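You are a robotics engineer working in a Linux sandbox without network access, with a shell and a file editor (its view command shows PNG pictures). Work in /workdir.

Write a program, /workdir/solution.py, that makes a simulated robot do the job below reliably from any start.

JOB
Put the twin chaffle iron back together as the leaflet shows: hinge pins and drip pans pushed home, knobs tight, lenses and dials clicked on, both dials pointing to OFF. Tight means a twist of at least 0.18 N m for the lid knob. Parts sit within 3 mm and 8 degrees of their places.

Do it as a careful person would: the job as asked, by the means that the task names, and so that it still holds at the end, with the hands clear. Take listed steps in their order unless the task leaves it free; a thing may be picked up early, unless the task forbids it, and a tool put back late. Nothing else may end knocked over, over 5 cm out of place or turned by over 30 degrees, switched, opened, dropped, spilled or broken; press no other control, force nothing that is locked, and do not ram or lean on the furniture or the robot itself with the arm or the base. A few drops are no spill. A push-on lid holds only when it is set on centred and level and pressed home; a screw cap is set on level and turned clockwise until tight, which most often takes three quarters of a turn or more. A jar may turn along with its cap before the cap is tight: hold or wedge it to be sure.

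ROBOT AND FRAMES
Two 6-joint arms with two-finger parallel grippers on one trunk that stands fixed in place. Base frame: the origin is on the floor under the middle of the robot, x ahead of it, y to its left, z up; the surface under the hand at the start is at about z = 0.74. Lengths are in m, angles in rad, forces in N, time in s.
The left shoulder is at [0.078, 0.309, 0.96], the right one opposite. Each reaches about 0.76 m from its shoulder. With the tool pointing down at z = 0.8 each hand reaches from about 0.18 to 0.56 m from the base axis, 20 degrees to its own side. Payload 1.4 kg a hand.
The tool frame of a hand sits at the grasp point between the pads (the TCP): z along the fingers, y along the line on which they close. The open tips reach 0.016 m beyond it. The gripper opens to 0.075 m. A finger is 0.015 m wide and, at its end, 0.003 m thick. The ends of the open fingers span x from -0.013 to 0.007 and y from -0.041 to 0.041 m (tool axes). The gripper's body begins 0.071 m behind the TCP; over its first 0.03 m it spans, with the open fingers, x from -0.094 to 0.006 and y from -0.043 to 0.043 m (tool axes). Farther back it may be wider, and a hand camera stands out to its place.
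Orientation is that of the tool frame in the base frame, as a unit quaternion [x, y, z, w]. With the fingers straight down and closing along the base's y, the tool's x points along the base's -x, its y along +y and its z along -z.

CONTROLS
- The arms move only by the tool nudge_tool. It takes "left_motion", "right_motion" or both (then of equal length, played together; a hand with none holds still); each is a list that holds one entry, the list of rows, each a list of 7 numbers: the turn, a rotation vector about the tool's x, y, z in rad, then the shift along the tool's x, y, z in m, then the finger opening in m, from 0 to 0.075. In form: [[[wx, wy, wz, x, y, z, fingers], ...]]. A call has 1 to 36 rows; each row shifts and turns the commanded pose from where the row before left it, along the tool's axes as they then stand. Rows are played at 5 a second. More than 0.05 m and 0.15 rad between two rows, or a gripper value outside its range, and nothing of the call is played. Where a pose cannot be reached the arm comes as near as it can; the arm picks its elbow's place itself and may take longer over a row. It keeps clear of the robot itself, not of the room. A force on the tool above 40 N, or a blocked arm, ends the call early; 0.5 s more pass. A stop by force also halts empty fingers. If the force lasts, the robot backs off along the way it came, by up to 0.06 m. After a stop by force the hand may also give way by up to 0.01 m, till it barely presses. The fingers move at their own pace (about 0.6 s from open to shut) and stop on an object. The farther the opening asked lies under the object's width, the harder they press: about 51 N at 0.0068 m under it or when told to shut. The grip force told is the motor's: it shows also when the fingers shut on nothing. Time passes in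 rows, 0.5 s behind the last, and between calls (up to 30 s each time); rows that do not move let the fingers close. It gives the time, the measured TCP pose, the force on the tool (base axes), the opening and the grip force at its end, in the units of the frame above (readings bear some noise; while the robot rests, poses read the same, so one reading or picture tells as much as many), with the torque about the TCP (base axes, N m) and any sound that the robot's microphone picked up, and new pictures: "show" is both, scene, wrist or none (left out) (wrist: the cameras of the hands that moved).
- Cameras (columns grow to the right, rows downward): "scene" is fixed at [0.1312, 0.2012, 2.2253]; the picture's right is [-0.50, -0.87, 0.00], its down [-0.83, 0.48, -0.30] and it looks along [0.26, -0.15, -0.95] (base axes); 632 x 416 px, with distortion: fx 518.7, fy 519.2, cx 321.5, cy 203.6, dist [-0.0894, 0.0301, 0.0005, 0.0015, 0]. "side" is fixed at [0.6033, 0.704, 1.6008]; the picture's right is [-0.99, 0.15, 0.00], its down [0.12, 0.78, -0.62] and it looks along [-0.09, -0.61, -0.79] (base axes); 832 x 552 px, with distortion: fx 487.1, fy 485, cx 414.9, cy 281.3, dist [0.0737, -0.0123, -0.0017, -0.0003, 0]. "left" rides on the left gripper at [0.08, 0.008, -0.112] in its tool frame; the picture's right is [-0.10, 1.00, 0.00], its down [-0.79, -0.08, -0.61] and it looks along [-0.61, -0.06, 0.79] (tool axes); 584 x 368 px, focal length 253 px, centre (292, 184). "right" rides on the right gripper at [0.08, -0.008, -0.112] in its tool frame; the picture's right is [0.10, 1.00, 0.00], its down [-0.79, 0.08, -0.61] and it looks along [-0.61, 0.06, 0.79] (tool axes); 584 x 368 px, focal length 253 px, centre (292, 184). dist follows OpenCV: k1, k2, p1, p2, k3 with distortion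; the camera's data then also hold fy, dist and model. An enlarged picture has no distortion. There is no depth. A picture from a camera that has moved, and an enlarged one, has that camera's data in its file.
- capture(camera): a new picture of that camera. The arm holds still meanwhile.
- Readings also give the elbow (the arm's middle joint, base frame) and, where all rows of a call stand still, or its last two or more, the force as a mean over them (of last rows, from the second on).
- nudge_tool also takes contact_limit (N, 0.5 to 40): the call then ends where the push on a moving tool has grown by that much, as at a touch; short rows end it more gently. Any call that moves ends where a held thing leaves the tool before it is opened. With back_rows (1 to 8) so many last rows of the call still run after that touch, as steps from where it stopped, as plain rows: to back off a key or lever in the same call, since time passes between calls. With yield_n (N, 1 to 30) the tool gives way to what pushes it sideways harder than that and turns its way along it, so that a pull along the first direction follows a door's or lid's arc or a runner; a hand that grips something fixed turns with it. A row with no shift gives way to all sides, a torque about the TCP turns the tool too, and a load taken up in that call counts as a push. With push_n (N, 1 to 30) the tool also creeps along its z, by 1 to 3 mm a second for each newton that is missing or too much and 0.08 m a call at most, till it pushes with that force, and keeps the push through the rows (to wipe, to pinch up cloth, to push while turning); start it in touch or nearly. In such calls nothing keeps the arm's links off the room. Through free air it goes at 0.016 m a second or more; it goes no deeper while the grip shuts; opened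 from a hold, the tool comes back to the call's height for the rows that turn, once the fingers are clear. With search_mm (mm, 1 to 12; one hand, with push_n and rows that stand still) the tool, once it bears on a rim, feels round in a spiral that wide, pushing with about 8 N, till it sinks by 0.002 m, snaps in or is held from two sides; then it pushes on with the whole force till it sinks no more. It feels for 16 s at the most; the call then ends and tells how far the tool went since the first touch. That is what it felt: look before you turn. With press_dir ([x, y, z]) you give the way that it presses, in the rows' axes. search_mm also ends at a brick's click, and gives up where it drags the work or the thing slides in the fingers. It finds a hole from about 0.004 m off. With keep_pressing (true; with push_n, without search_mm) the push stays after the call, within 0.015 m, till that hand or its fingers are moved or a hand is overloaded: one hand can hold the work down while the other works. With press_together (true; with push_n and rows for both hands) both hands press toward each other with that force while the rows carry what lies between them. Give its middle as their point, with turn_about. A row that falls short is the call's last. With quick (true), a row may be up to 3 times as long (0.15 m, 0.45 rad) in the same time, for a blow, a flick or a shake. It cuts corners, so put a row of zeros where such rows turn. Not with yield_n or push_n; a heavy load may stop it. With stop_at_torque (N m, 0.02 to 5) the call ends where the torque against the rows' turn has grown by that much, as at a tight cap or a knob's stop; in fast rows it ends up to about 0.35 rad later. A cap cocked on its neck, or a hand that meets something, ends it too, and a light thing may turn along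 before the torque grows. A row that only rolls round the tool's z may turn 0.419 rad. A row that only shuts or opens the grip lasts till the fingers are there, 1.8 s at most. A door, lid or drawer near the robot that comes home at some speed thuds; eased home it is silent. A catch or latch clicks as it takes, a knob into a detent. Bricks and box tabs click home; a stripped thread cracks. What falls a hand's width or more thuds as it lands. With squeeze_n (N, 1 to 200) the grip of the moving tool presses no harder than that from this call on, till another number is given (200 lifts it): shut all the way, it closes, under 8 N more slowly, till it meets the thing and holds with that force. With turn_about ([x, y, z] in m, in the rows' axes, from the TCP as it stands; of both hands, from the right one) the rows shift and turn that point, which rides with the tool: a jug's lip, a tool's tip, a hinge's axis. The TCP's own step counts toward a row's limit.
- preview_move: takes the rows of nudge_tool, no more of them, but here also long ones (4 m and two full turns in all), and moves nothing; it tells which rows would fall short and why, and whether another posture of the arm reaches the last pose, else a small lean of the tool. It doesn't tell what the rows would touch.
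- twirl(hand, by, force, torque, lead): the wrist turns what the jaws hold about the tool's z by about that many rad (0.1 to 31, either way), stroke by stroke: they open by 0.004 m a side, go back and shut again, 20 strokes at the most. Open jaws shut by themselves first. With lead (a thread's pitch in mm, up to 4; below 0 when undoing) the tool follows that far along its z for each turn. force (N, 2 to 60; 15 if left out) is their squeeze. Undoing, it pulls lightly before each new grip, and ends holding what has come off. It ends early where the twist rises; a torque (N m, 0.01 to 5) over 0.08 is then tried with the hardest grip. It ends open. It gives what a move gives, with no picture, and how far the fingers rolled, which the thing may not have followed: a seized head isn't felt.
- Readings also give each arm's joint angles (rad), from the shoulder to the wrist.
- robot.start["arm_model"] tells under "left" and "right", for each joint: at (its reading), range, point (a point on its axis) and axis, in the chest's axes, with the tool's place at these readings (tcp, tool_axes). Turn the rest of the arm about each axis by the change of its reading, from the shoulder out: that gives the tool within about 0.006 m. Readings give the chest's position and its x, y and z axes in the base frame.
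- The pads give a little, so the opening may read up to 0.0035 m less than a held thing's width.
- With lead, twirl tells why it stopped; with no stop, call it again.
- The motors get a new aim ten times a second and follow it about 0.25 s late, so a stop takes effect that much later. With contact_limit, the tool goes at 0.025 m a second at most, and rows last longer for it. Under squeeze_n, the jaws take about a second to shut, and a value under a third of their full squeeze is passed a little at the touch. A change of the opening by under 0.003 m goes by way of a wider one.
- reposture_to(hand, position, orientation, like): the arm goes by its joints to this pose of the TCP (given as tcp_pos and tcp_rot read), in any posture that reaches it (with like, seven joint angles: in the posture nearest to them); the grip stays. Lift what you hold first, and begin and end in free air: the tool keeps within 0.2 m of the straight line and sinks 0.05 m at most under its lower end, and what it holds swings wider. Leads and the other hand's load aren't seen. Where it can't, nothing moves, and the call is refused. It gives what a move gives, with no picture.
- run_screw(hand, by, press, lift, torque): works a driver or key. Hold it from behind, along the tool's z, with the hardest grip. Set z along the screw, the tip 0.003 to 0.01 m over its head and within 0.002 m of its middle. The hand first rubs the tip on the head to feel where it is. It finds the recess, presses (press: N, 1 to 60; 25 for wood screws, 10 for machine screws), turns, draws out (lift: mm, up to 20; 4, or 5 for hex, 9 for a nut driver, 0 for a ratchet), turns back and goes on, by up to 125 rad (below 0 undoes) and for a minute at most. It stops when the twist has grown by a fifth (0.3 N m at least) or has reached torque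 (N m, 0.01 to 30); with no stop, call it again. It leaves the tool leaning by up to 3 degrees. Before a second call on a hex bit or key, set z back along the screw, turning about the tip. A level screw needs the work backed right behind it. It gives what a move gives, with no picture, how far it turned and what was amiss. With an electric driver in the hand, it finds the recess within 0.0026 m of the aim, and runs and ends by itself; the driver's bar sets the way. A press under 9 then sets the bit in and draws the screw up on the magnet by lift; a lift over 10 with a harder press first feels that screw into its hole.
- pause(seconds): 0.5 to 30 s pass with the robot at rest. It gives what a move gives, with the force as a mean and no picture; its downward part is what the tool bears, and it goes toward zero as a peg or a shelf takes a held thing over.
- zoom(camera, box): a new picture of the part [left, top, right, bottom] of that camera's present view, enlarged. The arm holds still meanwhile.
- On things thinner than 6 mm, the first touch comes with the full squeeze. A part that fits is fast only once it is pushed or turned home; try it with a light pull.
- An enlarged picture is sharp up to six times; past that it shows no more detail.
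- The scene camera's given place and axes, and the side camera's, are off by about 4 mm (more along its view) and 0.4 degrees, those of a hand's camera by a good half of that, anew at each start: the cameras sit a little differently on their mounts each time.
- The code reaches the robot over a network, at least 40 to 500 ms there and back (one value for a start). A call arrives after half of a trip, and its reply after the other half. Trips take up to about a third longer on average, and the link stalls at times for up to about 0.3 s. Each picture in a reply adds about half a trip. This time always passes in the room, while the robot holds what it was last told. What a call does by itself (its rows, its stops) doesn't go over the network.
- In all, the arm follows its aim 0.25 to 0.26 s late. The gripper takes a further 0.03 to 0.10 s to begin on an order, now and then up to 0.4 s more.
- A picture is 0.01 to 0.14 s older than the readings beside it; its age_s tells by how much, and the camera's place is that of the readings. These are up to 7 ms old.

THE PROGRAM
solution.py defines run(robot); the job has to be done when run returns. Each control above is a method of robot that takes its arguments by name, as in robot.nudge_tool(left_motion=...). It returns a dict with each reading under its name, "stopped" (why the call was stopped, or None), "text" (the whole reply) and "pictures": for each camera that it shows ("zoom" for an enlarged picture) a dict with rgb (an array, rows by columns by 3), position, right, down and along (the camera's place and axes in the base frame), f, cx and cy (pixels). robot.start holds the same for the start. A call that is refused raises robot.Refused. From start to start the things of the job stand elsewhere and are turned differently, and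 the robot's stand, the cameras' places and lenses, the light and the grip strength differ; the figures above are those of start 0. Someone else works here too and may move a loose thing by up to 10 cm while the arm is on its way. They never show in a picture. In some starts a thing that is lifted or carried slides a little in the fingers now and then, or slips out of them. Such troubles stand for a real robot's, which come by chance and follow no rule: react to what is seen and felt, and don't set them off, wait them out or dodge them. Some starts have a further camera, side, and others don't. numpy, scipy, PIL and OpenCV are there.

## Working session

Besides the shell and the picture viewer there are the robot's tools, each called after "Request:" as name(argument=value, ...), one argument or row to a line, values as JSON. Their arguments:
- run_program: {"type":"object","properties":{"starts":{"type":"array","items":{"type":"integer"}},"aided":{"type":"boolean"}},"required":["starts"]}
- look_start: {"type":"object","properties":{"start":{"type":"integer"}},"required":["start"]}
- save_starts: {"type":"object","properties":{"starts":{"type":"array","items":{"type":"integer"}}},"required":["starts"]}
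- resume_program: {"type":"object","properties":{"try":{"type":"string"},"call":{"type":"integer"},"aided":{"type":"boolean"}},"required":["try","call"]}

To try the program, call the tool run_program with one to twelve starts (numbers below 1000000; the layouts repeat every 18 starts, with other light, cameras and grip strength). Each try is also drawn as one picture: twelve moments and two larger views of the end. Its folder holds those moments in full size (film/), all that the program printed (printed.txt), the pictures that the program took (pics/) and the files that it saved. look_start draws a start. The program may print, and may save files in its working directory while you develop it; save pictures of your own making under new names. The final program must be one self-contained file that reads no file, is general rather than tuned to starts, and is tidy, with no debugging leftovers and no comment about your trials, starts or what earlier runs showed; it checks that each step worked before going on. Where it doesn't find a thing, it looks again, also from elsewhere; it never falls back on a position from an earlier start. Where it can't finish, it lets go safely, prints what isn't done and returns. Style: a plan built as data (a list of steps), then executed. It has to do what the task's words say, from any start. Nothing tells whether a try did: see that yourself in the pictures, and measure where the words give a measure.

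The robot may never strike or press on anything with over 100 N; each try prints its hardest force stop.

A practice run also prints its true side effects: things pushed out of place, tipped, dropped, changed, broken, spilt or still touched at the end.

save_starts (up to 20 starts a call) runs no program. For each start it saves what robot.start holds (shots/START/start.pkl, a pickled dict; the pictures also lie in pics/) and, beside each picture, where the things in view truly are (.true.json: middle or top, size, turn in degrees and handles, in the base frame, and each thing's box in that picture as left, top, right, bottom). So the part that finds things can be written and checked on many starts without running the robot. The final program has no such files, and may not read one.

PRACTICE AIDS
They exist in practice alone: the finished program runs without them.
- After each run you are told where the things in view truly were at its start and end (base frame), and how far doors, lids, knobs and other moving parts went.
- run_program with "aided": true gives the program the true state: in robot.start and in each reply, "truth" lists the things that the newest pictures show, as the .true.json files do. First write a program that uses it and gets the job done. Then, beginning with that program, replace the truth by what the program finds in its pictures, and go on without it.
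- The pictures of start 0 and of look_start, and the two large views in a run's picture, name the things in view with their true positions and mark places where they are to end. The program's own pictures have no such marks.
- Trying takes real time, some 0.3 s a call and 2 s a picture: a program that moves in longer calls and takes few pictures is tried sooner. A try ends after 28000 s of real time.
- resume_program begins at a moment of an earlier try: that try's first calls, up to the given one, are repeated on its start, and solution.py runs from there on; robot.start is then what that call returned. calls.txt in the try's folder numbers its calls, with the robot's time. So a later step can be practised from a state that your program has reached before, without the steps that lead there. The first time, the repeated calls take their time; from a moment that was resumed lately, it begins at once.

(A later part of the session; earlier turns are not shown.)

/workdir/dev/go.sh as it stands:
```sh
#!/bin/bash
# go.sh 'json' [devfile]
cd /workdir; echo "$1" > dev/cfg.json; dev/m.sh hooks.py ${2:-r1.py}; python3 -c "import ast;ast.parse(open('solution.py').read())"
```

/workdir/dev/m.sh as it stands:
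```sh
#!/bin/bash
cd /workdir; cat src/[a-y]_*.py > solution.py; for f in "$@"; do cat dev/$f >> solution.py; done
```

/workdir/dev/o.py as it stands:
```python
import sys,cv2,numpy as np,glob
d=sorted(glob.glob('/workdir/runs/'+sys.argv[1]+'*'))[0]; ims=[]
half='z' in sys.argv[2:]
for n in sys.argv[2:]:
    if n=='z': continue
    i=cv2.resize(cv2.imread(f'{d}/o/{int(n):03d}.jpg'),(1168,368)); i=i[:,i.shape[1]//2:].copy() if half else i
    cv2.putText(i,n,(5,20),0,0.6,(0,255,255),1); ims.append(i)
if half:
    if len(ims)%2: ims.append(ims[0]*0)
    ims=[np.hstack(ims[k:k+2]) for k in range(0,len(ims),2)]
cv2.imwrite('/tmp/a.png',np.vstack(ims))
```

```bash
cd /workdir; ls runs/043_start109/pics | grep png | head -30 | tr '\n' ' '; echo; ls runs/043_start108/pics | grep png | head -30 | tr '\n' ' '; cat runs/043_start109/printed.txt; cat dev/hooks.py; cat dev/sum.sh
```

```text
000_left.png 000_right.png 000_scene.png 000_side.png 003_scene.png 004_zoom.png 005_zoom.png 006_zoom.png 007_zoom.png 008_zoom.png 009_zoom.png 010_zoom.png 011_zoom.png 012_zoom.png 014_zoom.png 017_zoom.png 018_left.png 021_left.png 024_left.png 027_left.png 030_left.png 036_zoom.png 037_right.png 040_right.png 043_right.png 046_right.png 049_right.png 052_right.png 053_zoom.png 055_right.png 
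000_left.png 000_right.png 000_scene.png 000_side.png 003_scene.png 004_zoom.png 005_zoom.png 006_zoom.png 007_zoom.png 008_zoom.png 009_zoom.png 010_zoom.png 011_zoom.png 012_scene.png 013_zoom.png 014_zoom.png 015_zoom.png 016_zoom.png 017_zoom.png 018_zoom.png 019_zoom.png 020_zoom.png 022_scene.png 023_zoom.png 024_zoom.png 025_zoom.png 026_zoom.png 027_zoom.png 028_zoom.png 029_zoom.png Setback while trying to fit the heating ring (left): the base is not where it was
Setback while trying to fit the heating ring (left): the heating ring (left) cannot be put in from this grip
Setback while trying to fit the hinge pin (right): the hinge pin (right) does not show in its place
Setback while trying to look the iron over: the hinge pin (right) does not show in its place
The iron is put together.


import pickle, time, os, sys, json
np.set_printoptions(precision=1, suppress=True, linewidth=200)
exec(open('/workdir/dev/tools.py').read())
LOG = open('log.txt', 'w')
CTX = {'n': 0, 'calls': 0, 't': 0, 'truth': None}
CFG = json.load(open('/workdir/dev/cfg.json'))
def log(*a):
    print(*a, file=LOG, flush=True)
def mmv(t):
    return np.r_[t[:3] * 1e3, t[3:] / DEG].round(1) if len(t) == 6 else (np.asarray(t) * 1e3).round(1)
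class Counted:
    def __init__(self, robot):
        self._r = robot; self.start = robot.start; self.Refused = robot.Refused
    def __getattr__(self, name):
        f = getattr(self._r, name)
        def call(**k):
            CTX['calls'] += 1
            r = f(**k); CTX['t'] = r.get('time', CTX['t'])
            if r.get('truth'): CTX['truth'] = r['truth']
            for l in r['text'].split('\n'):
                if not l.startswith(('left', 'right', 'time', 'chest', 'stops so', 'stopped')) and name in ('nudge_tool', 'pause'): log('   TEXT', l[:200])
            if 'reach' in r['text'] and name != 'preview_move': log('   REACH', [l[:400] for l in r['text'].split('\n') if 'reach' in l])
            return r
        return call
def note(what, *a):
    if what == 'located':
        a[0].located = a[1]
    elif what == 'TRACED':
        t = a[0]; W = CTX['job'].world; mid = 0.5 * (t.kind.shape.hull.min(0) + t.kind.shape.hull.max(0))
        log('  TRACED', t.kind.name, 'rel', ((apply(t.pose, mid) - W.base.pose[:3, 3]) * 1e3).round(0), 'tilt %.0f yaw %.0f' % (tilt_of(t.pose) / DEG, yaw_of(t.pose) / DEG), f't={CTX["t"]:.0f} cpu={time.process_time():.0f}')
    elif what == 'fall':
        thing, sightings, merit, agreed = a; CTX['n'] += 1; J = CTX['job']; os.makedirs('f', exist_ok=True); os.makedirs('o', exist_ok=True)
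        mid = 0.5 * (thing.kind.shape.hull.min(0) + thing.kind.shape.hull.max(0))
        log(f' fall #{CTX["n"]} {thing.kind.name} merit={merit:.2f} agreed={agreed} rel', ((apply(thing.pose, mid) - J.world.base.pose[:3, 3]) * 1e3).round(0), 'tilt %.0f' % (tilt_of(thing.pose) / DEG))
        views = sightings[-1][0]; v = views[0 if len(sightings) == 1 else 1]
        pickle.dump(dict(kind=thing.kind.name, fit=thing.pose, things=[(t.kind.name, t.pose) for t in J.world.things if t is not thing], views=[(v.rgb, v.focal, v.centre, v.pose) for v in views[:2]]), open(f'f/{CTX["n"]:03d}.pkl', 'wb'))
        cv2.imwrite(f'o/{CTX["n"]:03d}.jpg', np.hstack([overlay(v, [(thing.kind.shape, thing.pose)], others=J.world.solids(thing)) for v in views[:2]])[..., ::-1], [1, 92])
        if len(sightings) == 1 and CTX['robot'].start.get('truth'):
            CTX['robot'].capture(camera='scene'); b = [t for t in CTX['truth'] if 'base' in t['name']]
            for t in CTX['truth']:
                if b and KINDS.get(t['name']) is thing.kind: log('    true', t['name'], ((np.array(t['centre']) - np.r_[b[0]['centre'][:2], TABLE]) * 1e3).round(0), 'tilt', t['tilt'], 'yaw', t['yaw'])
    elif a and isinstance(a[0], Thing):
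        thing, views, fit, shows = a; CTX['n'] += 1
        sd = np.sqrt(np.diag(fit.cover))
        (CFG.get('fits', 1) or fit.seen < 0.4 or what in ('seated', 'fall')) and log(f' {what} #{CTX["n"]} {thing.kind.name} seen={fit.seen:.2f} n={fit.count} shows={shows if shows is None else round(float(shows),2)} d', mmv(twist_between(thing.pose, fit.pose)), 'sd', mmv(sd)[:3])
        if CFG.get('pics') and (CFG['pics'] > 1 or what in ('seated', 'fall') or fit.seen < 0.5):
            os.makedirs('o', exist_ok=True); J = CTX['job']
            h = min(J.hands, key=lambda h: np.linalg.norm(h.pose[:3, 3] - views[0].pose[:3, 3]))
            others = [h.solid] + J.world.solids(thing)
            cv2.imwrite(f'o/{CTX["n"]:03d}.jpg', np.hstack([overlay(v, [(thing.kind.shape, fit.pose)], others=others) for v in views])[..., ::-1], [1, 92])
    elif what == 'move':
        st, m = a
        log(f'MOVE t={CTX["t"]:.0f} {st}', m and (m.hand.name, round(float(m.cost), 1), m.thing.pose[:2, 3].round(3).tolist(), 'DRAG' if m.dragged else 'grip', int(m.grip), 'tilt', round(math.degrees(math.acos(-(m.grips or m.thing.kind.grips).poses[m.grip][2, 2]))), m.stopover is not None and (m.stopover[:2, 3].round(2).tolist(), round(tilt_of(m.stopover) / DEG))))
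    elif what == 'survey':
        log('  survey', ' '.join('%s(%.0f,%.0f)' % (n.split()[-1], p[0] * 1e3, p[1] * 1e3) for n, p in a[0]))
        if CTX['robot'].start.get('truth'):
            CTX['robot'].capture(camera='scene')
            P = np.array([apply(t.pose, 0.5 * (t.kind.shape.hull.min(0) + t.kind.shape.hull.max(0))) for t in CTX['job'].world.things])
            b = [t for t in CTX['truth'] if 'base' in t['name']]
            if b: P[:, :2] += b[0]['centre'][:2] - P[0, :2]
            for t in CTX['truth']:
                if np.linalg.norm(P - t['centre'], axis=1).min() > 0.012 or (t['tilt'] > 4 and 'pin' not in t['name']): log('  TRUTH-ODD', t['name'], t['centre'], 'yaw', t['yaw'], 'tilt', t['tilt'])
    elif what == 'truth':
        truth(*a)
    elif what == 'text':
        if CFG.get('text'): log(a[0])
    else:
        what == 'SETBACK' and not isinstance(a[1], Setback) and log(__import__('traceback').format_exc())
        log(' ', what, *[mmv(x) if isinstance(x, np.ndarray) else round(float(x), 2) if isinstance(x, float) else x for x in a], *([f't={CTX["t"]:.0f} call={CTX["calls"]}'] if what.isupper() else []))
def truth(camera='scene', only=''):
    if not CTX['robot'].start.get('truth'): return
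    CTX['robot'].capture(camera=camera); out = []
    b = [t for t in CTX['truth'] if 'base' in t['name']]
    if not b: return log('  TRUTH no base')
    B = CTX['job'].world.base.pose.copy(); B[:2, 3] = b[0]['centre'][:2]
    for t in CTX['truth']:
        c = apply(inverse(B), t['centre']) * 1e3
        if abs(c[0]) < 160 and abs(c[1]) < 140 and 'base' not in t['name'] and re.search(only, t['name']):
            out.append('%s(%.0f,%.0f,%.0f|%s)' % (t['name'].replace('waffle ', '').replace('iron ', ''), *c, '%.0f,%.0f' % (wrap(t['yaw'] * DEG - yaw_of(B)) / DEG, t['tilt'])))
    log('  TRUTH', b[0]['centre'][:2], *out)
import re
_look = Hand.look
def look(self):
    before = self.pose; v = _look(self)
    if CFG.get('v', 0) or not v.located: log(f'    look {self.name} located={v.located} innov', mmv(twist_between(before, self.pose)))
    return v
Hand.look = look
_follow = Arm.follow
def follow(self, poses, wrench=None, *a, **k):
    try:
        return _follow(self, poses, wrench, *a, **k)
    finally:
        r = self.reply
        if CFG.get('v', 0) or r['stopped']: log(f'    {"press" if wrench is not None else "follow"} {self.name[0]} t={r["time"]:.0f} n={len(poses)} err', mmv(twist_between(poses[-1], self.pose)), 'lag', ((self.aim - self.joints) * 1e3).round(0), 'F', np.array(r[self.name + '_wrist_force']).round(0), 'w=%.1f' % (self.width * 1e3), r['stopped'] or '')
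Arm.follow = follow
_travel = Hand.travel
RNG = np.random.default_rng(int.from_bytes(os.getcwd().encode(), 'little') % 100003)
def travel(self, goal, *a, **k):
    if self.load and CTX.get('drops', 0) > 0 and apart(goal, self.pose) > 0.12:
        CTX['drops'] -= 1
        def cut(poses, opening=None):
            del self.follow
            n = int(np.clip(len(poses) * RNG.uniform(0.4, 0.95), 2, len(poses) - 3))
            self.follow(poses[:n]); self.follow(poses[n:n + 3], opening=self.width + 0.012)
            log('  DROPPED', self.load.kind.name, 'rel', ((self.load.pose - self.world.base.pose)[:3, 3] * 1e3).round(0))
            raise Setback('dropped on purpose')
        self.follow = cut
    try:
        return _travel(self, goal, *a, **k)
    finally:
        self.__dict__.pop('follow', None)
Hand.travel = travel
def _named():
    d = {k: v for k, v in globals().items() if isinstance(v, Kind) or (isinstance(v, type) and v.__module__ == Kind.__module__)}
    d.update({f'step{i}': s for i, s in enumerate(PLAN)}); d['robot'] = CTX['robot']
    return d
def save_state(job, name):
    ids = {id(v): k for k, v in _named().items()}
    class P(pickle.Pickler):
        def persistent_id(self, o): return ids.get(id(o))
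    m = job.world.map; job.world.map = None
    if not os.path.exists('map.pkl'):
        with open('map.pkl', 'wb') as f: P(f).dump(m)
    for h in job.hands: h.reply = {k: v for k, v in h.reply.items() if k != 'pictures'}
    with open(f'{name}.pkl', 'wb') as f: P(f).dump((job, CTX['calls']))
    job.world.map = m
    log(f'STATE {name} call={CTX["calls"]} t={CTX["t"]:.0f} cpu={time.process_time():.0f}')
def load_state(path):
    d = _named()
    class U(pickle.Unpickler):
        def persistent_load(self, k): return d[k]
    job, CTX['calls'] = U(open(path, 'rb')).load()
    job.world.map = U(open(os.path.join(os.path.dirname(path), 'map.pkl'), 'rb')).load()
    return job
#!/bin/bash
for d in /workdir/runs/$1_start*; do echo "== ${d##*/}"; grep -E "SETBACK|FAULT|LOST|DROPPED|GAVEUP|END|leant|TRUTH-ODD|rror" $d/log.txt | sed 's/; the commanded pose is now the measured one//; s/ was stopped: stopped in row [0-9]* (.* hand)//; s/SETBACK fit the/SB/; s/ call=[0-9]*//' | cut -c1-170; grep "TRUTH " $d/log.txt | tail -1 | python3 -c "
import sys,re,math
S={'ring':(74,14,38),'lower':(74,-4.2,52),'upper':(74,24,80),'lid':(74,27.5,77),'pin':(82.4,90,71),'pan':(74,-88,20),'knob':(74,14,103),'dial':(120,-82,43),'lens':(28,-82,41)}
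o=[]
for n,x,y,z,a,t in re.findall(r'([a-z ]+)\((-?\d+),(-?\d+),(-?\d+)\|(-?\d+),(\d+)\)',sys.stdin.read()):
    k=[k for k in S if k in n][-1]; s=S[k]; d=math.dist((abs(int(x)),int(y),int(z)),s); o.append((round(d,1),k,int(a) if k in('dial','lid','upper','lower','pan') else 0))
print('  n',len(o),'worst',sorted(o)[-3:],'yaw',max([abs(a) for _,_,a in o] or [0]))"; done
```

```bash
cd /workdir; dev/go.sh '{"drop":0.0,"pics":1,"fits":0}'
```

```text
(no output)
```

Request:
run_program(
  starts=[101,105,107,108,103,206],
  aided=true,
)

```text
start 101: the program ran to its end; ended at 2914 s after 1343 calls; force stops 0; side effects: none; picture: runs/045_start101/film.png
truly, at the start (base frame, m): twin chaffle iron base middle [0.534, -0.02, 0.781], turned -90.0 degrees; heating ring middle [0.542, 0.37, 0.744], turned 119.0 degrees; lower waffle plate middle [0.544, 0.201, 0.748], turned -93.0 degrees; upper waffle plate middle [0.389, 0.471, 0.764], turned -84.0 degrees; teal iron lid middle [0.694, 0.374, 0.755], turned -87.0 degrees; hinge pin middle [0.695, -0.095, 0.748], turned 131.0 degrees; drip pan middle [0.685, 0.227, 0.75], turned 9.0 degrees; heating ring middle [0.425, -0.372, 0.744], turned 163.0 degrees; lower waffle plate middle [0.472, -0.266, 0.748], turned -89.0 degrees; upper waffle plate middle [0.372, -0.477, 0.764], turned 89.0 degrees; yellow iron lid middle [0.647, -0.503, 0.755], turned -70.0 degrees; hinge pin middle [0.383, -0.138, 0.748], turned -65.0 degrees; drip pan middle [0.664, -0.249, 0.75], turned -178.0 degrees; lid knob middle [0.383, -0.006, 0.75], turned 18.0 degrees; heat dial middle [0.356, 0.333, 0.749], turned -177.0 degrees; lamp lens middle [0.317, -0.061, 0.747], turned -23.0 degrees
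truly, at the end (base frame, m): twin chaffle iron base middle [0.533, 0.008, 0.781], turned -90.0 degrees; heating ring middle [0.547, 0.081, 0.778], turned 114.0 degrees; lower waffle plate middle [0.528, 0.081, 0.792], turned -90.0 degrees; upper waffle plate middle [0.558, 0.081, 0.82], turned -90.0 degrees; teal iron lid middle [0.561, 0.081, 0.817], turned -89.0 degrees; hinge pin middle [0.622, -0.076, 0.811], turned 90.0 degrees; drip pan middle [0.444, -0.065, 0.76], turned -90.0 degrees; heating ring middle [0.547, -0.067, 0.778], turned 143.0 degrees; lower waffle plate middle [0.529, -0.067, 0.792], turned -91.0 degrees; upper waffle plate middle [0.557, -0.066, 0.82], turned -90.0 degrees; yellow iron lid middle [0.56, -0.066, 0.817], turned -90.0 degrees; hinge pin middle [0.622, 0.09, 0.811], turned -90.0 degrees; drip pan middle [0.445, 0.082, 0.76], turned -90.0 degrees; lid knob middle [0.548, 0.081, 0.843], turned 69.0 degrees; heat dial middle [0.451, 0.128, 0.783], turned -92.0 degrees; lamp lens middle [0.45, -0.02, 0.781], turned 30.0 degrees
Setback while trying to fit the yellow lid (right): the right arm was stopped: stopped in row 24 (right hand): the held thing left the tool; the commanded pose is now the measured one
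Setback while trying to fit the hinge pin (left): the hinge pin (left) does not go in
Setback while trying to fit the hinge pin (right): the hinge pin (right) does not go in
Setback while trying to fit the lid knob (right): the right arm was stopped: stopped in row 19 (right hand): the held thing left the tool; the commanded pose is now the measured one

start 105: the program ran to its end; ended at 2248 s after 869 calls; force stops 0; side effects: none; picture: runs/045_start105/film.png
truly, at the start (base frame, m): twin chaffle iron base middle [0.533, 0.016, 0.781], turned -92.0 degrees; heating ring middle [0.324, 0.288, 0.744], turned -162.0 degrees; lower waffle plate middle [0.479, 0.268, 0.748], turned -93.0 degrees; upper waffle plate middle [0.423, 0.431, 0.764], turned 139.0 degrees; teal iron lid middle [0.722, 0.438, 0.755], turned 123.0 degrees; hinge pin middle [0.688, -0.011, 0.748], turned 57.0 degrees; drip pan middle [0.658, 0.289, 0.75], turned -102.0 degrees; heating ring middle [0.325, -0.216, 0.744], turned 23.0 degrees; lower waffle plate middle [0.451, -0.226, 0.748], turned -89.0 degrees; upper waffle plate middle [0.379, -0.374, 0.764], turned 23.0 degrees; yellow iron lid middle [0.573, -0.383, 0.755], turned 80.0 degrees; hinge pin middle [0.701, -0.347, 0.748], turned -47.0 degrees; drip pan middle [0.709, -0.237, 0.75], turned -95.0 degrees; lid knob middle [0.3, 0.171, 0.75], turned 32.0 degrees; heat dial middle [0.392, 0.038, 0.749], turned 178.0 degrees; lamp lens middle [0.291, 0.113, 0.747], turned 62.0 degrees
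truly, at the end (base frame, m): twin chaffle iron base middle [0.54, 0.175, 0.781], turned -93.0 degrees; heating ring middle [0.559, 0.248, 0.778], turned 146.0 degrees; lower waffle plate middle [0.541, 0.249, 0.792], turned -93.0 degrees; upper waffle plate middle [0.569, 0.248, 0.82], turned -93.0 degrees; teal iron lid middle [0.571, 0.248, 0.817], turned -93.0 degrees; hinge pin middle [0.63, 0.065, 0.805], turned -14.0 degrees; drip pan middle [0.585, 0.398, 0.75], turned -80.0 degrees; heating ring middle [0.551, 0.1, 0.778], turned -38.0 degrees; lower waffle plate middle [0.532, 0.101, 0.792], turned -93.0 degrees; upper waffle plate middle [0.562, 0.101, 0.82], turned -93.0 degrees; yellow iron lid middle [0.565, 0.1, 0.817], turned -93.0 degrees; hinge pin middle [0.635, 0.253, 0.811], turned -93.0 degrees; drip pan middle [0.709, -0.237, 0.75], turned -95.0 degrees; lid knob middle [0.3, 0.171, 0.75], turned 32.0 degrees; heat dial middle [0.392, 0.038, 0.749], turned 178.0 degrees; lamp lens middle [0.291, 0.113, 0.747], turned 62.0 degrees
Setback while trying to fit the heating ring (left): the base is not where it was
Setback while trying to fit the hinge pin (right): the hinge pin (right) does not show in its place
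Setback while trying to fit the hinge pin (right): the fingers did not close on the hinge pin
Setback while trying to fit the hinge pin (right): the hinge pin (right) does not show in its place
Setback while trying to fit the hinge pin (right): there is no way to bring the hinge pin (right) to its seat
Setback while trying to fit the hinge pin (right): there is no way to bring the hinge pin (right) to its seat
Setback while trying to fit the hinge pin (right): the hinge pin (right) does not show in its place
GAVEUP fit the hinge pin (right)

start 107: the program ran to its end; ended at 2331 s after 1102 calls; force stops 0; side effects: none; picture: runs/045_start107/film.png
truly, at the start (base frame, m): twin chaffle iron base middle [0.534, -0.07, 0.781], turned -90.0 degrees; heating ring middle [0.314, 0.091, 0.744], turned -97.0 degrees; lower waffle plate middle [0.557, 0.178, 0.748], turned 78.0 degrees; upper waffle plate middle [0.327, 0.386, 0.764], turned -103.0 degrees; teal iron lid middle [0.554, 0.392, 0.755], turned 13.0 degrees; hinge pin middle [0.69, -0.02, 0.748], turned 3.0 degrees; drip pan middle [0.753, 0.251, 0.75], turned 72.0 degrees; heating ring middle [0.303, -0.304, 0.744], turned 167.0 degrees; lower waffle plate middle [0.479, -0.308, 0.748], turned -84.0 degrees; upper waffle plate middle [0.424, -0.469, 0.764], turned 5.0 degrees; yellow iron lid middle [0.639, -0.44, 0.755], turned 178.0 degrees; hinge pin middle [0.358, -0.145, 0.748], turned -156.0 degrees; drip pan middle [0.679, -0.281, 0.75], turned 7.0 degrees; lid knob middle [0.418, 0.16, 0.75], turned -13.0 degrees; heat dial middle [0.685, 0.057, 0.749], turned 153.0 degrees; lamp lens middle [0.339, -0.367, 0.747], turned -165.0 degrees
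truly, at the end (base frame, m): twin chaffle iron base middle [0.53, -0.223, 0.781], turned -90.0 degrees; heating ring middle [0.544, -0.148, 0.778], turned -156.0 degrees; lower waffle plate middle [0.528, -0.297, 0.792], turned -90.0 degrees; upper waffle plate middle [0.555, -0.297, 0.82], turned -89.0 degrees; teal iron lid middle [0.557, -0.149, 0.817], turned -88.0 degrees; hinge pin middle [0.62, -0.305, 0.811], turned 90.0 degrees; drip pan middle [0.443, -0.296, 0.76], turned -90.0 degrees; heating ring middle [0.546, -0.296, 0.778], turned 131.0 degrees; lower waffle plate middle [0.526, -0.148, 0.792], turned -89.0 degrees; upper waffle plate middle [0.554, -0.149, 0.82], turned -88.0 degrees; yellow iron lid middle [0.558, -0.297, 0.817], turned -89.0 degrees; hinge pin middle [0.62, -0.139, 0.811], turned -90.0 degrees; drip pan middle [0.442, -0.148, 0.76], turned -90.0 degrees; lid knob middle [0.544, -0.15, 0.843], turned -68.0 degrees; heat dial middle [0.449, -0.343, 0.783], turned -91.0 degrees; lamp lens middle [0.448, -0.195, 0.781], turned -19.0 degrees
Setback while trying to fit the lid knob (right): the right arm was stopped: stopped in row 13 (right hand): the held thing left the tool; the commanded pose is now the measured one

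start 108: the program ran to its end; ended at 3224 s after 1319 calls; force stops 0; side effects: none; picture: runs/045_start108/film.png
truly, at the start (base frame, m): twin chaffle iron base middle [0.534, -0.02, 0.781], turned -90.0 degrees; heating ring middle [0.285, 0.144, 0.744], turned 142.0 degrees; lower waffle plate middle [0.539, 0.222, 0.748], turned 67.0 degrees; upper waffle plate middle [0.372, 0.323, 0.764], turned -7.0 degrees; teal iron lid middle [0.528, 0.407, 0.755], turned 173.0 degrees; hinge pin middle [0.375, 0.088, 0.748], turned 110.0 degrees; drip pan middle [0.688, 0.21, 0.75], turned -26.0 degrees; heating ring middle [0.312, -0.166, 0.744], turned 93.0 degrees; lower waffle plate middle [0.438, -0.28, 0.748], turned -4.0 degrees; upper waffle plate middle [0.348, -0.453, 0.764], turned 109.0 degrees; yellow iron lid middle [0.521, -0.482, 0.755], turned -10.0 degrees; hinge pin middle [0.683, 0.015, 0.748], turned 127.0 degrees; drip pan middle [0.658, -0.325, 0.75], turned -169.0 degrees; lid knob middle [0.37, 0.21, 0.75], turned 142.0 degrees; heat dial middle [0.321, -0.052, 0.749], turned -154.0 degrees; lamp lens middle [0.35, 0.15, 0.747], turned -93.0 degrees
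truly, at the end (base frame, m): twin chaffle iron base middle [0.531, -0.15, 0.781], turned -89.0 degrees; heating ring middle [0.545, -0.075, 0.778], turned -136.0 degrees; lower waffle plate middle [0.527, -0.224, 0.792], turned -89.0 degrees; upper waffle plate middle [0.553, -0.076, 0.82], turned -89.0 degrees; teal iron lid middle [0.557, -0.075, 0.817], turned -89.0 degrees; hinge pin middle [0.62, -0.066, 0.811], turned -88.0 degrees; drip pan middle [0.444, -0.223, 0.76], turned -89.0 degrees; heating ring middle [0.546, -0.223, 0.778], turned 169.0 degrees; lower waffle plate middle [0.525, -0.076, 0.792], turned -89.0 degrees; upper waffle plate middle [0.556, -0.223, 0.82], turned -90.0 degrees; yellow iron lid middle [0.56, -0.223, 0.817], turned -89.0 degrees; hinge pin middle [0.622, -0.231, 0.811], turned 89.0 degrees; drip pan middle [0.442, -0.077, 0.76], turned -89.0 degrees; lid knob middle [0.546, -0.223, 0.843], turned 59.0 degrees; heat dial middle [0.45, -0.271, 0.783], turned -92.0 degrees; lamp lens middle [0.449, -0.179, 0.781], turned -107.0 degrees
Setback while trying to fit the heating ring (right): the right arm was stopped: stopped in row 5 (right hand): the held thing left the tool; the commanded pose is now the measured one
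Setback while trying to fit the heating ring (right): the right arm was stopped: stopped in row 5 (right hand): the held thing left the tool; the commanded pose is now the measured one
Setback while trying to fit the upper plate (left): the upper plate is not where it was

start 103: the program ran to its end; ended at 2791 s after 1267 calls; force stops 0; side effects: none; picture: runs/045_start103/film.png
truly, at the start (base frame, m): twin chaffle iron base middle [0.527, 0.068, 0.781], turned -89.0 degrees; heating ring middle [0.361, 0.255, 0.744], turned 178.0 degrees; lower waffle plate middle [0.544, 0.337, 0.748], turned -5.0 degrees; upper waffle plate middle [0.312, 0.531, 0.764], turned 2.0 degrees; teal iron lid middle [0.518, 0.522, 0.755], turned -153.0 degrees; hinge pin middle [0.767, 0.393, 0.748], turned -89.0 degrees; drip pan middle [0.693, 0.268, 0.75], turned -177.0 degrees; heating ring middle [0.366, -0.124, 0.744], turned 177.0 degrees; lower waffle plate middle [0.571, -0.162, 0.748], turned -84.0 degrees; upper waffle plate middle [0.417, -0.397, 0.764], turned -11.0 degrees; yellow iron lid middle [0.561, -0.399, 0.755], turned -2.0 degrees; hinge pin middle [0.688, -0.001, 0.748], turned 140.0 degrees; drip pan middle [0.724, -0.256, 0.75], turned 136.0 degrees; lid knob middle [0.369, -0.041, 0.75], turned 69.0 degrees; heat dial middle [0.328, 0.174, 0.749], turned -158.0 degrees; lamp lens middle [0.386, 0.423, 0.747], turned -170.0 degrees
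truly, at the end (base frame, m): twin chaffle iron base middle [0.439, -0.117, 0.781], turned -87.0 degrees; heating ring middle [0.451, -0.042, 0.778], turned -79.0 degrees; lower waffle plate middle [0.438, -0.192, 0.792], turned -87.0 degrees; upper waffle plate middle [0.468, -0.192, 0.82], turned -87.0 degrees; teal iron lid middle [0.463, -0.042, 0.817], turned -87.0 degrees; hinge pin middle [0.525, -0.03, 0.811], turned -87.0 degrees; drip pan middle [0.348, -0.046, 0.76], turned -87.0 degrees; heating ring middle [0.458, -0.19, 0.778], turned -142.0 degrees; lower waffle plate middle [0.432, -0.045, 0.792], turned -88.0 degrees; upper waffle plate middle [0.458, -0.042, 0.82], turned -89.0 degrees; yellow iron lid middle [0.471, -0.19, 0.817], turned -86.0 degrees; hinge pin middle [0.534, -0.196, 0.811], turned 93.0 degrees; drip pan middle [0.355, -0.194, 0.76], turned -87.0 degrees; lid knob middle [0.458, -0.192, 0.843], turned 44.0 degrees; heat dial middle [0.351, -0.002, 0.783], turned -88.0 degrees; lamp lens middle [0.359, -0.149, 0.781], turned 163.0 degrees
Setback while trying to bring the base within reach: the left arm was stopped: stopped in row 6 (left hand): the arm was blocked; the commanded pose is now the measured one
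Setback while trying to bring the base within reach: the right arm was stopped: stopped in row 3 (right hand): the held thing left the tool; the commanded pose is now the measured one
Setback while trying to fit the hinge pin (right): the fingers did not close on the hinge pin
Setback while trying to fit the lid knob (right): the right arm was stopped: stopped in row 17 (right hand): the held thing left the tool; the commanded pose is now the measured one

start 206: the program ran to its end; ended at 2007 s after 958 calls; force stops 0; side effects: none; picture: runs/045_start206/film.png
truly, at the start (base frame, m): twin chaffle iron base middle [0.471, -0.171, 0.781], turned -176.0 degrees; heating ring middle [0.218, 0.042, 0.744], turned -95.0 degrees; lower waffle plate middle [0.376, 0.121, 0.748], turned -89.0 degrees; upper waffle plate middle [0.325, 0.378, 0.764], turned -149.0 degrees; teal iron lid middle [0.699, 0.222, 0.755], turned -115.0 degrees; hinge pin middle [0.366, 0.233, 0.748], turned -60.0 degrees; drip pan middle [0.454, 0.002, 0.75], turned -103.0 degrees; heating ring middle [0.211, -0.313, 0.744], turned 135.0 degrees; lower waffle plate middle [0.35, -0.386, 0.748], turned -92.0 degrees; upper waffle plate middle [0.338, -0.592, 0.764], turned 175.0 degrees; yellow iron lid middle [0.571, -0.5, 0.755], turned -86.0 degrees; hinge pin middle [0.616, -0.356, 0.748], turned -9.0 degrees; drip pan middle [0.502, -0.362, 0.75], turned -156.0 degrees; lid knob middle [0.232, 0.214, 0.75], turned 53.0 degrees; heat dial middle [0.21, -0.059, 0.749], turned -61.0 degrees; lamp lens middle [0.218, -0.189, 0.747], turned 26.0 degrees
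truly, at the end (base frame, m): twin chaffle iron base middle [0.471, -0.171, 0.781], turned -176.0 degrees; heating ring middle [0.546, -0.18, 0.778], turned -132.0 degrees; lower waffle plate middle [0.396, -0.171, 0.792], turned -176.0 degrees; upper waffle plate middle [0.398, -0.202, 0.82], turned -176.0 degrees; teal iron lid middle [0.546, -0.193, 0.817], turned -175.0 degrees; hinge pin middle [0.395, -0.267, 0.811], turned 4.0 degrees; drip pan middle [0.538, -0.078, 0.76], turned -176.0 degrees; heating ring middle [0.399, -0.191, 0.778], turned -165.0 degrees; lower waffle plate middle [0.544, -0.162, 0.792], turned -175.0 degrees; upper waffle plate middle [0.546, -0.191, 0.82], turned -175.0 degrees; yellow iron lid middle [0.399, -0.204, 0.817], turned -175.0 degrees; hinge pin middle [0.56, -0.255, 0.811], turned -176.0 degrees; drip pan middle [0.391, -0.089, 0.76], turned -176.0 degrees; lid knob middle [0.397, -0.192, 0.843], turned -169.0 degrees; heat dial middle [0.345, -0.098, 0.783], turned -175.0 degrees; lamp lens middle [0.437, -0.091, 0.781], turned 104.0 degrees
Setback while trying to fit the upper plate (right): the upper plate is not where it was
```

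```bash
cd /workdir; dev/sum.sh 045; grep -n "STATE s11" runs/045_start105/log.txt; awk '/STATE s11/,0' runs/045_start105/log.txt | grep -v "survey" | cut -c1-220 | head -150
```

```text
== 045_start101
  SB yellow lid (right) the right arm: the held thing left the tool t=702
  LOST yellow lid [ 595.3 -165.6  850.7] t=702
  SB hinge pin (left) the hinge pin (left) does not go in t=1102
  SB hinge pin (right) the hinge pin (right) does not go in t=1443
  FAULT teal lid (left) aside t=1872
  SB lid knob (right) the right arm: the held thing left the tool t=2111
  FAULT yellow lid (right) aside t=2216
END t=2913 cpu=570 mem=267
  n 15 worst [(1.4, 'pan', 0), (1.4, 'upper', 0), (1.9, 'pin', 0)] yaw 2
== 045_start103
  SETBACK bring the base within reach the left arm: the arm was blocked t=425
  SETBACK bring the base within reach the right arm: the held thing left the tool t=511
  SB hinge pin (right) the fingers did not close on the hinge pin t=1360
  FAULT teal lid (left) aside t=1748
  SB lid knob (right) the right arm: the held thing left the tool t=1974
  FAULT yellow lid (right) aside t=2076
END t=2790 cpu=428 mem=261
  n 15 worst [(2.2, 'pan', 0), (2.2, 'upper', 0), (2.3, 'lower', -1)] yaw 2
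== 045_start105
  SB heating ring (left) the base is not where it was t=145
  FAULT hinge pin (right) aside t=1662
  SB hinge pin (right) the hinge pin (right) does not show in its place t=1693
  TRUTH-ODD hinge pin [0.63, 0.064, 0.805] yaw -19.0 tilt 90
  FAULT hinge pin (right) aside t=1790
  SB hinge pin (right) the fingers did not close on the hinge pin t=1835
  TRUTH-ODD hinge pin [0.63, 0.065, 0.805] yaw -29.0 tilt 90
  SB hinge pin (right) the hinge pin (right) does not show in its place t=1882
  TRUTH-ODD hinge pin [0.63, 0.065, 0.805] yaw -29.0 tilt 90
  FAULT hinge pin (right) aside t=1986
  FAULT hinge pin (right) aside t=2054
  SB hinge pin (right) there is no way to bring the hinge pin (right) to its seat t=2054
  TRUTH-ODD hinge pin [0.63, 0.065, 0.805] yaw -36.0 tilt 90
  FAULT hinge pin (right) aside t=2106
  FAULT hinge pin (right) aside t=2144
  SB hinge pin (right) there is no way to bring the hinge pin (right) to its seat t=2144
  TRUTH-ODD hinge pin [0.63, 0.065, 0.805] yaw -14.0 tilt 90
  FAULT hinge pin (right) aside t=2196
  SB hinge pin (right) the hinge pin (right) does not show in its place t=2227
GAVEUP fit the hinge pin (right)
END t=2247 cpu=364 mem=264
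  n 10 worst [(2.0, 'upper', -1), (2.2, 'lower', -1), (24.7, 'pin', 0)] yaw 1
== 045_start107
  FAULT teal lid (left) aside t=1000
  FAULT teal lid (left) aside t=1358
  SB lid knob (right) the right arm: the held thing left the tool t=1580
  FAULT yellow lid (right) aside t=1688
END t=2330 cpu=269 mem=247
  n 15 worst [(2.2, 'pan', 0), (2.2, 'pan', 0), (2.2, 'ring', 0)] yaw 2
== 045_start108
  SB heating ring (right) the right arm: the held thing left the tool t=207
  LOST heating ring [ 309.8 -165.   756.7] t=208
  SB heating ring (right) the right arm: the held thing left the tool t=355
  LOST heating ring [ 321.5 -166.1  764.6] t=356
  SB upper plate (left) the upper plate is not where it was t=982
  FAULT hinge pin (left) aside t=1583
  FAULT hinge pin (left) aside t=1667
  FAULT teal lid (left) aside t=2289
  FAULT yellow lid (right) aside t=2543
END t=3224 cpu=592 mem=266
  n 15 worst [(1.4, 'lens', 0), (1.4, 'ring', 0), (3.0, 'pan', 0)] yaw 3
== 045_start206
  SB upper plate (right) the upper plate is not where it was t=406
  FAULT teal lid (left) aside t=647
  FAULT teal lid (left) aside t=1200
  FAULT yellow lid (right) aside t=1427
END t=2007 cpu=361 mem=263
  n 15 worst [(1.4, 'upper', 1), (2.2, 'knob', 0), (2.2, 'upper', 0)] yaw 1
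165:STATE s11 call=562 t=1398 cpu=288
STATE s11 call=562 t=1398 cpu=288
MOVE t=1398 hinge pin (right) ('right', 35.1, [0.687, -0.006], 'DRAG', 15846, 'tilt', 55, ([0.6, -0.05], 0))
  drag 4.5 14.0 [-90.6 -42.4   0. ]
  short [-2.3  1.   0. ] -0.11
  dragged [-88.1 -43.5  -0.6   0.   -0.2  -0.1]
MOVE t=1469 hinge pin (right) ('right', 9.0, [0.599, -0.05], 'grip', 16, 'tilt', 45, False)
    look right located=False innov [0. 0. 0. 0. 0. 0.]
  peck [ 0.   0.  38.6] 0.0 found [-3.1  1.7 38.3]
  peck [ 0.   0.  38.6] 0.0 found [ 0.3 -0.7 37.1]
  peck [ 0.   0.  29.1] 0.0 found [ 3.1  3.2 35.9]
  peck [ 1.6  1.6 34.9] 3 found [ 1.8  2.5 34.9]
  peck [-1.1 -1.1 39.6] 0.0 found [ 0.1  0.1 39.1]
  peck [-1.1 -1.1 31.1] 0.0 found [ 0.5  1.  36.2]
  peck [ 0.3  0.5 35.2] 3 found [-0.5  0.2 35. ]
  peck [-1.2 -2.2 39.6] 0.0 found [ 1.  -2.3 39.1]
  peck [-1.2 -2.2 31.1] 0.0 found [-2.6 -1.5 33.2]
  peck [-0.3 -1.9 21.2] 0.0 found [-4.6  1.2 23.1]
  peck [ 1.3 -2.5 11.1] 0.0 found [-6.   1.8 14.2]
  peck [ 2.1 -2.7  2.2] 0.0 found [-7.8  3.2  4.3]
  peck [ 2.1 -2.7 -1. ] 0.0 found [-8.7  3.7  0.5]
  weight 0.29
  push right 1.5 6.5
    look right located=False innov [0. 0. 0. 0. 0. 0.]
 seated #129 hinge pin seen=0.30 n=166 shows=None d [-4.1 10.8 -1.9 -0.3 35.7  1.4] sd [1.5 1.  0.4]
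  shove 3 [-12.3  -5.8   5.2]
    look right located=False innov [0. 0. 0. 0. 0. 0.]
 seated #131 yellow lid seen=0.69 n=807 shows=None d [-0.8 -0.5 -0.1  0.5  0.2 -1.7] sd [0.1 0.2 0. ]
  offset yellow lid right [ 1.7 -0.2  0.1] 0.3 1.2 0.2
    look right located=False innov [0. 0. 0. 0. 0. 0.]
 seated #133 hinge pin seen=0.42 n=138 shows=None d [ 0.7  9.2  0.6 -4.2 -1.2  0.8] sd [1.5 1.  0.3]
  offset hinge pin right [9.8 0.  0. ] 0.0 0.0 1.5
 seated #135 hinge pin seen=0.35 n=152 shows=None d [  4.1   0.9   0.6  -2.5 -26.1   0.8] sd [0.6 0.4 0.4]
  offset hinge pin left [11.1  0.  -0. ] 0.0 0.0 0.6
    look right located=False innov [0. 0. 0. 0. 0. 0.]
 seated #137 hinge pin seen=0.27 n=156 shows=None d [-2.5 11.8 -1.4  0.6 20.2 -1.1] sd [1.1 0.7 0.4]
  offset hinge pin right [22.8  0.  -0. ] 0.0 -0.0 1.1
 seated #139 hinge pin seen=0.70 n=54 shows=None d [ -0.5 -11.5   0.2   2.   -2.8   1.1] sd [0.5 1.7 0.5]
  offset hinge pin left [11.  0. -0.] 0.0 -0.0 1.7
  FAULT hinge pin (right) aside t=1662 call=658
  push right 1.5 -11.0
    look right located=False innov [0. 0. 0. 0. 0. 0.]
 seated #141 hinge pin seen=0.22 n=138 shows=None d [-2.7  0.4 -0.  -0.7 21.2  0.3] sd [1.7 1.2 0.5]
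  SETBACK fit the hinge pin (right) the hinge pin (right) does not show in its place t=1693 call=664
  TRUTH-ODD hinge pin [0.63, 0.064, 0.805] yaw -19.0 tilt 90
  push left 1.6 -11.0
 seated #143 hinge pin seen=0.63 n=102 shows=None d [  2.   -3.   -1.3   0.1 -19.    3.5] sd [0.6 0.1 0.3]
  shove 3 [-17.1   0.4  -2.2]
 seated #145 yellow lid seen=0.69 n=727 shows=None d [ 0.5  0.9 -0.4 -0.3  0.3 -1.9] sd [0.1 0.1 0.1]
  offset yellow lid left [0.4 0.3 0.3] 0.6 0.4 0.1
 seated #147 hinge pin seen=0.56 n=104 shows=None d [-1.2  4.1 -3.2  1.7  1.9  3.8] sd [2.1 0.2 0.9]
  offset hinge pin left [3.7 0.  0. ] 0.0 0.0 2.1
 seated #149 hinge pin seen=0.34 n=126 shows=None d [ 1.   7.6  0.1 -0.1 -1.9  1.8] sd [0.6 0.3 0.4]
  offset hinge pin left [11.3  0.  -0. ] 0.0 0.0 0.6
    look right located=False innov [0. 0. 0. 0. 0. 0.]
  wide 0.25 0.4 [  2.9  14.1   0.2  -2.7 -19.6  -0.1]
 seated #151 hinge pin seen=0.40 n=78 shows=None d [  5.5  22.4   2.7  -4.7 -34.9  -0.2] sd [1.9 4.7 0.8]
  offset hinge pin right [34.3  0.  -0. ] 0.0 -0.0 4.7
  FAULT hinge pin (right) aside t=1790 call=703
MOVE t=1790 hinge pin (right) ('left', 386.2, [0.627, 0.128], 'grip', 78, 'tilt', 40, False)
 sight #152 hinge pin seen=0.36 n=208 shows=None d [ 8.4 -0.2  6.7  0.5 -0.1  0.4] sd [1.1 0.2 0.8]
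  SETBACK fit the hinge pin (right) the fingers did not close on the hinge pin t=1835 call=715
  TRUTH-ODD hinge pin [0.63, 0.065, 0.805] yaw -29.0 tilt 90
    look left located=False innov [0. 0. 0. 0. 0. 0.]
 seated #155 hinge pin seen=0.14 n=94 shows=None d [-7.2 -5.7 -6.2  2.8  1.  -0.6] sd [2.5 1.  1. ]
 seated #157 hinge pin seen=0.32 n=90 shows=None d [-12.1   1.4  -6.1   4.5  37.5  -1.1] sd [1.  1.1 0.7]
  offset hinge pin left [38.3  0.   0. ] 0.0 -0.0 1.1
  SETBACK fit the hinge pin (right) the hinge pin (right) does not show in its place t=1882 call=737
  TRUTH-ODD hinge pin [0.63, 0.065, 0.805] yaw -29.0 tilt 90
  wide 0.1 0.32 [  6.7 -19.2   2.8   1.  -51.9  -2.2]
 seated #159 hinge pin seen=0.32 n=74 shows=None d [  0.2 -24.1  -0.2   0.6  -8.9   1. ] sd [0.8 1.1 0.7]
  offset hinge pin left [14.  0. -0.] 0.0 0.0 1.1
    look right located=False innov [0. 0. 0. 0. 0. 0.]
 seated #161 hinge pin seen=0.30 n=141 shows=None d [-1.6 -1.8 -0.5 -1.1 16.   1.6] sd [1.2 0.6 0.4]
  offset hinge pin right [12.3 -0.  -0. ] 0.0 -0.0 1.2
 seated #163 hinge pin seen=0.29 n=98 shows=None d [-1.3 -1.3 -0.9  0.4 16.1  2.4] sd [0.3 0.3 1.1]
  offset hinge pin left [11.1 -0.  -0. ] 0.0 -0.0 0.3
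  FAULT hinge pin (right) aside t=1986 call=768
  push left 1.6 -11.1
 seated #165 hinge pin seen=0.55 n=108 shows=None d [-4.3  0.1  0.7  1.2 30.7  0.3] sd [0.8 0.1 0.4]
  shove 3 [-18.3   0.6  -0.4]
 seated #167 yellow lid seen=0.63 n=750 shows=None d [ 1.7  0.7 -0.9  0.1  0.1 -1. ] sd [0.2 0.  0.1]
  offset yellow lid left [-0.3  2.  -0.3] 0.7 -0.2 0.2
 seated #169 yellow lid seen=0.65 n=1530 shows=None d [-0.6 -0.4 -0.2  0.4 -0.3 -0.8] sd [0.1 0.  0.1]
  offset yellow lid left [ 0.2  1.3 -0.1] 0.4 0.1 0.1
 seated #171 hinge pin seen=0.38 n=194 shows=None d [ 0.4 -5.7  0.5 -1.4 -2.7  0.7] sd [1.1 0.5 0.7]
  offset hinge pin left [-5.5 -0.   0. ] 0.0 -0.0 1.1
 seated #173 hinge pin seen=0.20 n=148 shows=None d [  2.7   4.4   1.4  -0.7 -13.   -0. ] sd [1.  1.  0.7]
    look right located=False innov [0. 0. 0. 0. 0. 0.]
  wide 0.16 0.26 [  4.8   6.    2.7  -1.4 -25.1   4.2]
 seated #175 hinge pin seen=0.26 n=130 shows=None d [ 1.5 23.7  1.5 -2.7  2.   2.5] sd [0.7 1.  0.4]
  offset hinge pin right [18.4  0.  -0. ] 0.0 0.0 1.0
  FAULT hinge pin (right) aside t=2054 call=794
MOVE t=2054 hinge pin (right) None
  SETBACK fit the hinge pin (right) there is no way to bring the hinge pin (right) to its seat t=2054 call=794
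  TRUTH-ODD hinge pin [0.63, 0.065, 0.805] yaw -36.0 tilt 90
 seated #177 hinge pin seen=0.28 n=92 shows=None d [ -0.9 -12.3  -0.9   1.8   1.5   0.8] sd [0.7 0.8 0.6]
  offset hinge pin left [ 5.8 -0.  -0. ] 0.0 -0.0 0.8
    look left located=False innov [0. 0. 0. 0. 0. 0.]
 seated #179 hinge pin seen=0.53 n=50 shows=None d [  2.9   2.7   0.7  -1.  -21.9  -1.5] sd [5.2 0.2 1.2]
  offset hinge pin left [ 8.7 -0.   0. ] 0.0 -0.0 5.2
  FAULT hinge pin (right) aside t=2106 call=816
  push left 1.6 -8.7
 seated #181 hinge pin seen=0.67 n=132 shows=None d [ 0.3  0.1 -1.4  0.3 -3.1  4.3] sd [0.7 0.1 0.3]
  shove 3 [-16.7   1.3  -1.1]
 seated #183 yellow lid seen=0.69 n=752 shows=None d [-1.2 -0.2 -0.2 -0.2  0.3 -0.9] sd [0.1 0.  0.1]
  offset yellow lid left [0.3 0.1 0.4] 0.5 0.2 0.1
 seated #185 hinge pin seen=0.53 n=134 shows=None d [-1.2  3.8 -1.4  1.3  7.1  4.4] sd [2.3 0.2 1. ]
  offset hinge pin left [3.9 0.  0. ] 0.0 0.0 2.3
  wide 0.15 0.25 [-0.8  1.   0.3  0.8  5.2 -0.3]
 seated #187 hinge pin seen=0.25 n=74 shows=None d [  2.9  14.   -0.9  -1.1 -15.9   0.2] sd [0.8 0.7 0.6]
  offset hinge pin left [18. -0. -0.] 0.0 0.0 0.8
 seated #189 hinge pin seen=0.41 n=156 shows=None d [  0.8  -9.7  -0.5  -1.4 -11.5   2.5] sd [0.7 0.1 0.4]
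  offset hinge pin left [ 8.6 -0.   0. ] 0.0 0.0 0.7
  FAULT hinge pin (right) aside t=2144 call=836
MOVE t=2144 hinge pin (right) None
  SETBACK fit the hinge pin (right) there is no way to bring the hinge pin (right) to its seat t=2144 call=836
  TRUTH-ODD hinge pin [0.63, 0.065, 0.805] yaw -14.0 tilt 90
 seated #191 hinge pin seen=0.25 n=100 shows=None d [ 1.9  6.7  0.  -0.8 -9.3  0.7] sd [0.8 0.7 0.5]
  offset hinge pin left [15.4 -0.   0. ] 0.0 0.0 0.8
    look left located=False innov [0. 0. 0. 0. 0. 0.]
 seated #193 hinge pin seen=0.43 n=26 shows=None d [-2.4  3.6 -1.6  2.5 19.2 -0.1] sd [5.4 1.  1.3]
  offset hinge pin left [18.6 -0.   0. ] 0.0 0.0 5.4
  FAULT hinge pin (right) aside t=2196 call=858
  push right 1.7 -18.6
 seated #195 hinge pin seen=0.00 n=0 shows=None d [-0.3 12.3  0.7  2.6  3.5  2.4] sd [2.7 6.4 2.1]
  SETBACK fit the hinge pin (right) the hinge pin (right) does not show in its place t=2227 call=864
GAVEUP fit the hinge pin (right)
STATE s12 call=864 t=2227 cpu=363
  TRUTH [0.54, 0.175] heating ring(-74,16,38|-122,0) lower plate(-74,-2,52|-1,0) upper plate(-74,26,80|-1,0) teal lid(-74,28,77|-1,0) hinge pin(106,94,65|78,90) heating ring(74,14,38|54,0) lower plate(74,-5,52|-1,0) uppe
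END t=2247 cpu=364 mem=264
```

```bash
cd /workdir; ls runs/045_start105/o | tr '\n' ' '; python3 dev/o.py 045_start105 129 133 143; cat runs/04[015]_*/log.txt | grep -E "^ seated.*hinge pin" | sed -E 's/.*seen=([0-9.]+).*/\1/' | sort -n | awk '{printf "%.1f\n", int($1*10)/10}' | uniq -c; for r in runs/04[015]_*; do grep -E "^ seated.*hinge pin" $r/log.txt | sed -E 's/.*seen=([0-9.]+) n=([0-9]+).*/\1/' | tr '\n' ' '; echo ${r#runs/}; done
```

```text
004.jpg 006.jpg 007.jpg 012.jpg 016.jpg 023.jpg 025.jpg 028.jpg 029.jpg 044.jpg 053.jpg 062.jpg 075.jpg 088.jpg 101.jpg 114.jpg 116.jpg 118.jpg 129.jpg 131.jpg 133.jpg 135.jpg 137.jpg 139.jpg 141.jpg 143.jpg 145.jpg 147.jpg 149.jpg 151.jpg 152.jpg 153.jpg 155.jpg 157.jpg 159.jpg 161.jpg 163.jpg 165.jpg 167.jpg 169.jpg 171.jpg 173.jpg 175.jpg 177.jpg 179.jpg 181.jpg 183.jpg 185.jpg 187.jpg 189.jpg 191.jpg 193.jpg 195.jpg       1 0.0
      1 0.1
      8 0.2
      7 0.3
      6 0.4
     22 0.5
     88 0.6
     86 0.7
     17 0.8
      2 0.9
0.71 0.76 0.59 0.61 0.61 0.81 0.64 040_start36
0.74 0.73 0.65 0.70 0.66 0.75 040_start37
0.72 0.71 0.59 0.51 0.69 0.71 040_start38
0.67 0.75 0.59 0.67 0.67 0.72 0.79 0.75 0.73 040_start39
0.79 0.81 0.83 0.86 0.72 0.76 0.76 040_start40
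0.62 0.78 0.73 0.67 0.76 0.75 0.75 0.72 0.75 0.68 0.63 0.71 0.77 0.74 0.73 040_start41
0.69 0.68 0.69 0.77 0.75 0.68 0.63 0.73 040_start42
0.68 0.72 0.64 0.57 0.67 0.71 040_start43
0.72 0.68 0.58 0.64 0.68 0.74 040_start44
0.64 0.60 0.57 0.60 0.59 0.68 0.68 0.71 0.73 041_start45
0.75 0.80 0.76 0.73 0.87 0.67 0.70 0.74 041_start46
0.65 0.68 0.68 0.74 0.67 0.70 0.59 0.67 041_start47
0.67 0.72 0.66 0.67 0.72 0.74 0.74 0.67 0.75 041_start48
0.63 0.68 0.65 0.66 0.69 0.73 0.67 041_start49
0.64 0.65 0.63 0.62 0.64 0.78 0.65 041_start50
0.63 0.68 0.63 0.51 0.48 0.74 0.76 041_start51
0.67 0.75 0.72 0.67 0.66 0.81 041_start52
0.75 0.72 0.67 0.67 0.55 0.83 0.77 041_start53
0.67 0.43 0.74 0.75 0.83 0.84 0.66 0.58 0.76 0.90 041_start58
0.55 0.74 0.65 0.64 0.77 0.78 0.72 041_start59
0.74 0.78 0.60 0.76 0.73 0.59 0.82 0.80 0.75 041_start61
0.70 0.72 0.72 0.81 0.68 0.51 0.68 0.77 045_start101
0.66 0.66 0.64 0.61 0.68 0.77 0.76 0.70 045_start103
0.60 0.65 0.30 0.42 0.35 0.27 0.70 0.22 0.63 0.56 0.34 0.40 0.14 0.32 0.32 0.30 0.29 0.55 0.38 0.20 0.26 0.28 0.53 0.67 0.53 0.25 0.41 0.25 0.43 0.00 045_start105
0.70 0.70 0.63 0.69 0.76 0.83 0.74 0.79 045_start107
0.64 0.69 0.59 0.67 0.62 0.66 0.69 0.56 0.60 0.61 0.86 0.90 0.69 0.65 045_start108
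0.81 0.83 0.69 0.77 0.50 0.78 045_start206
```

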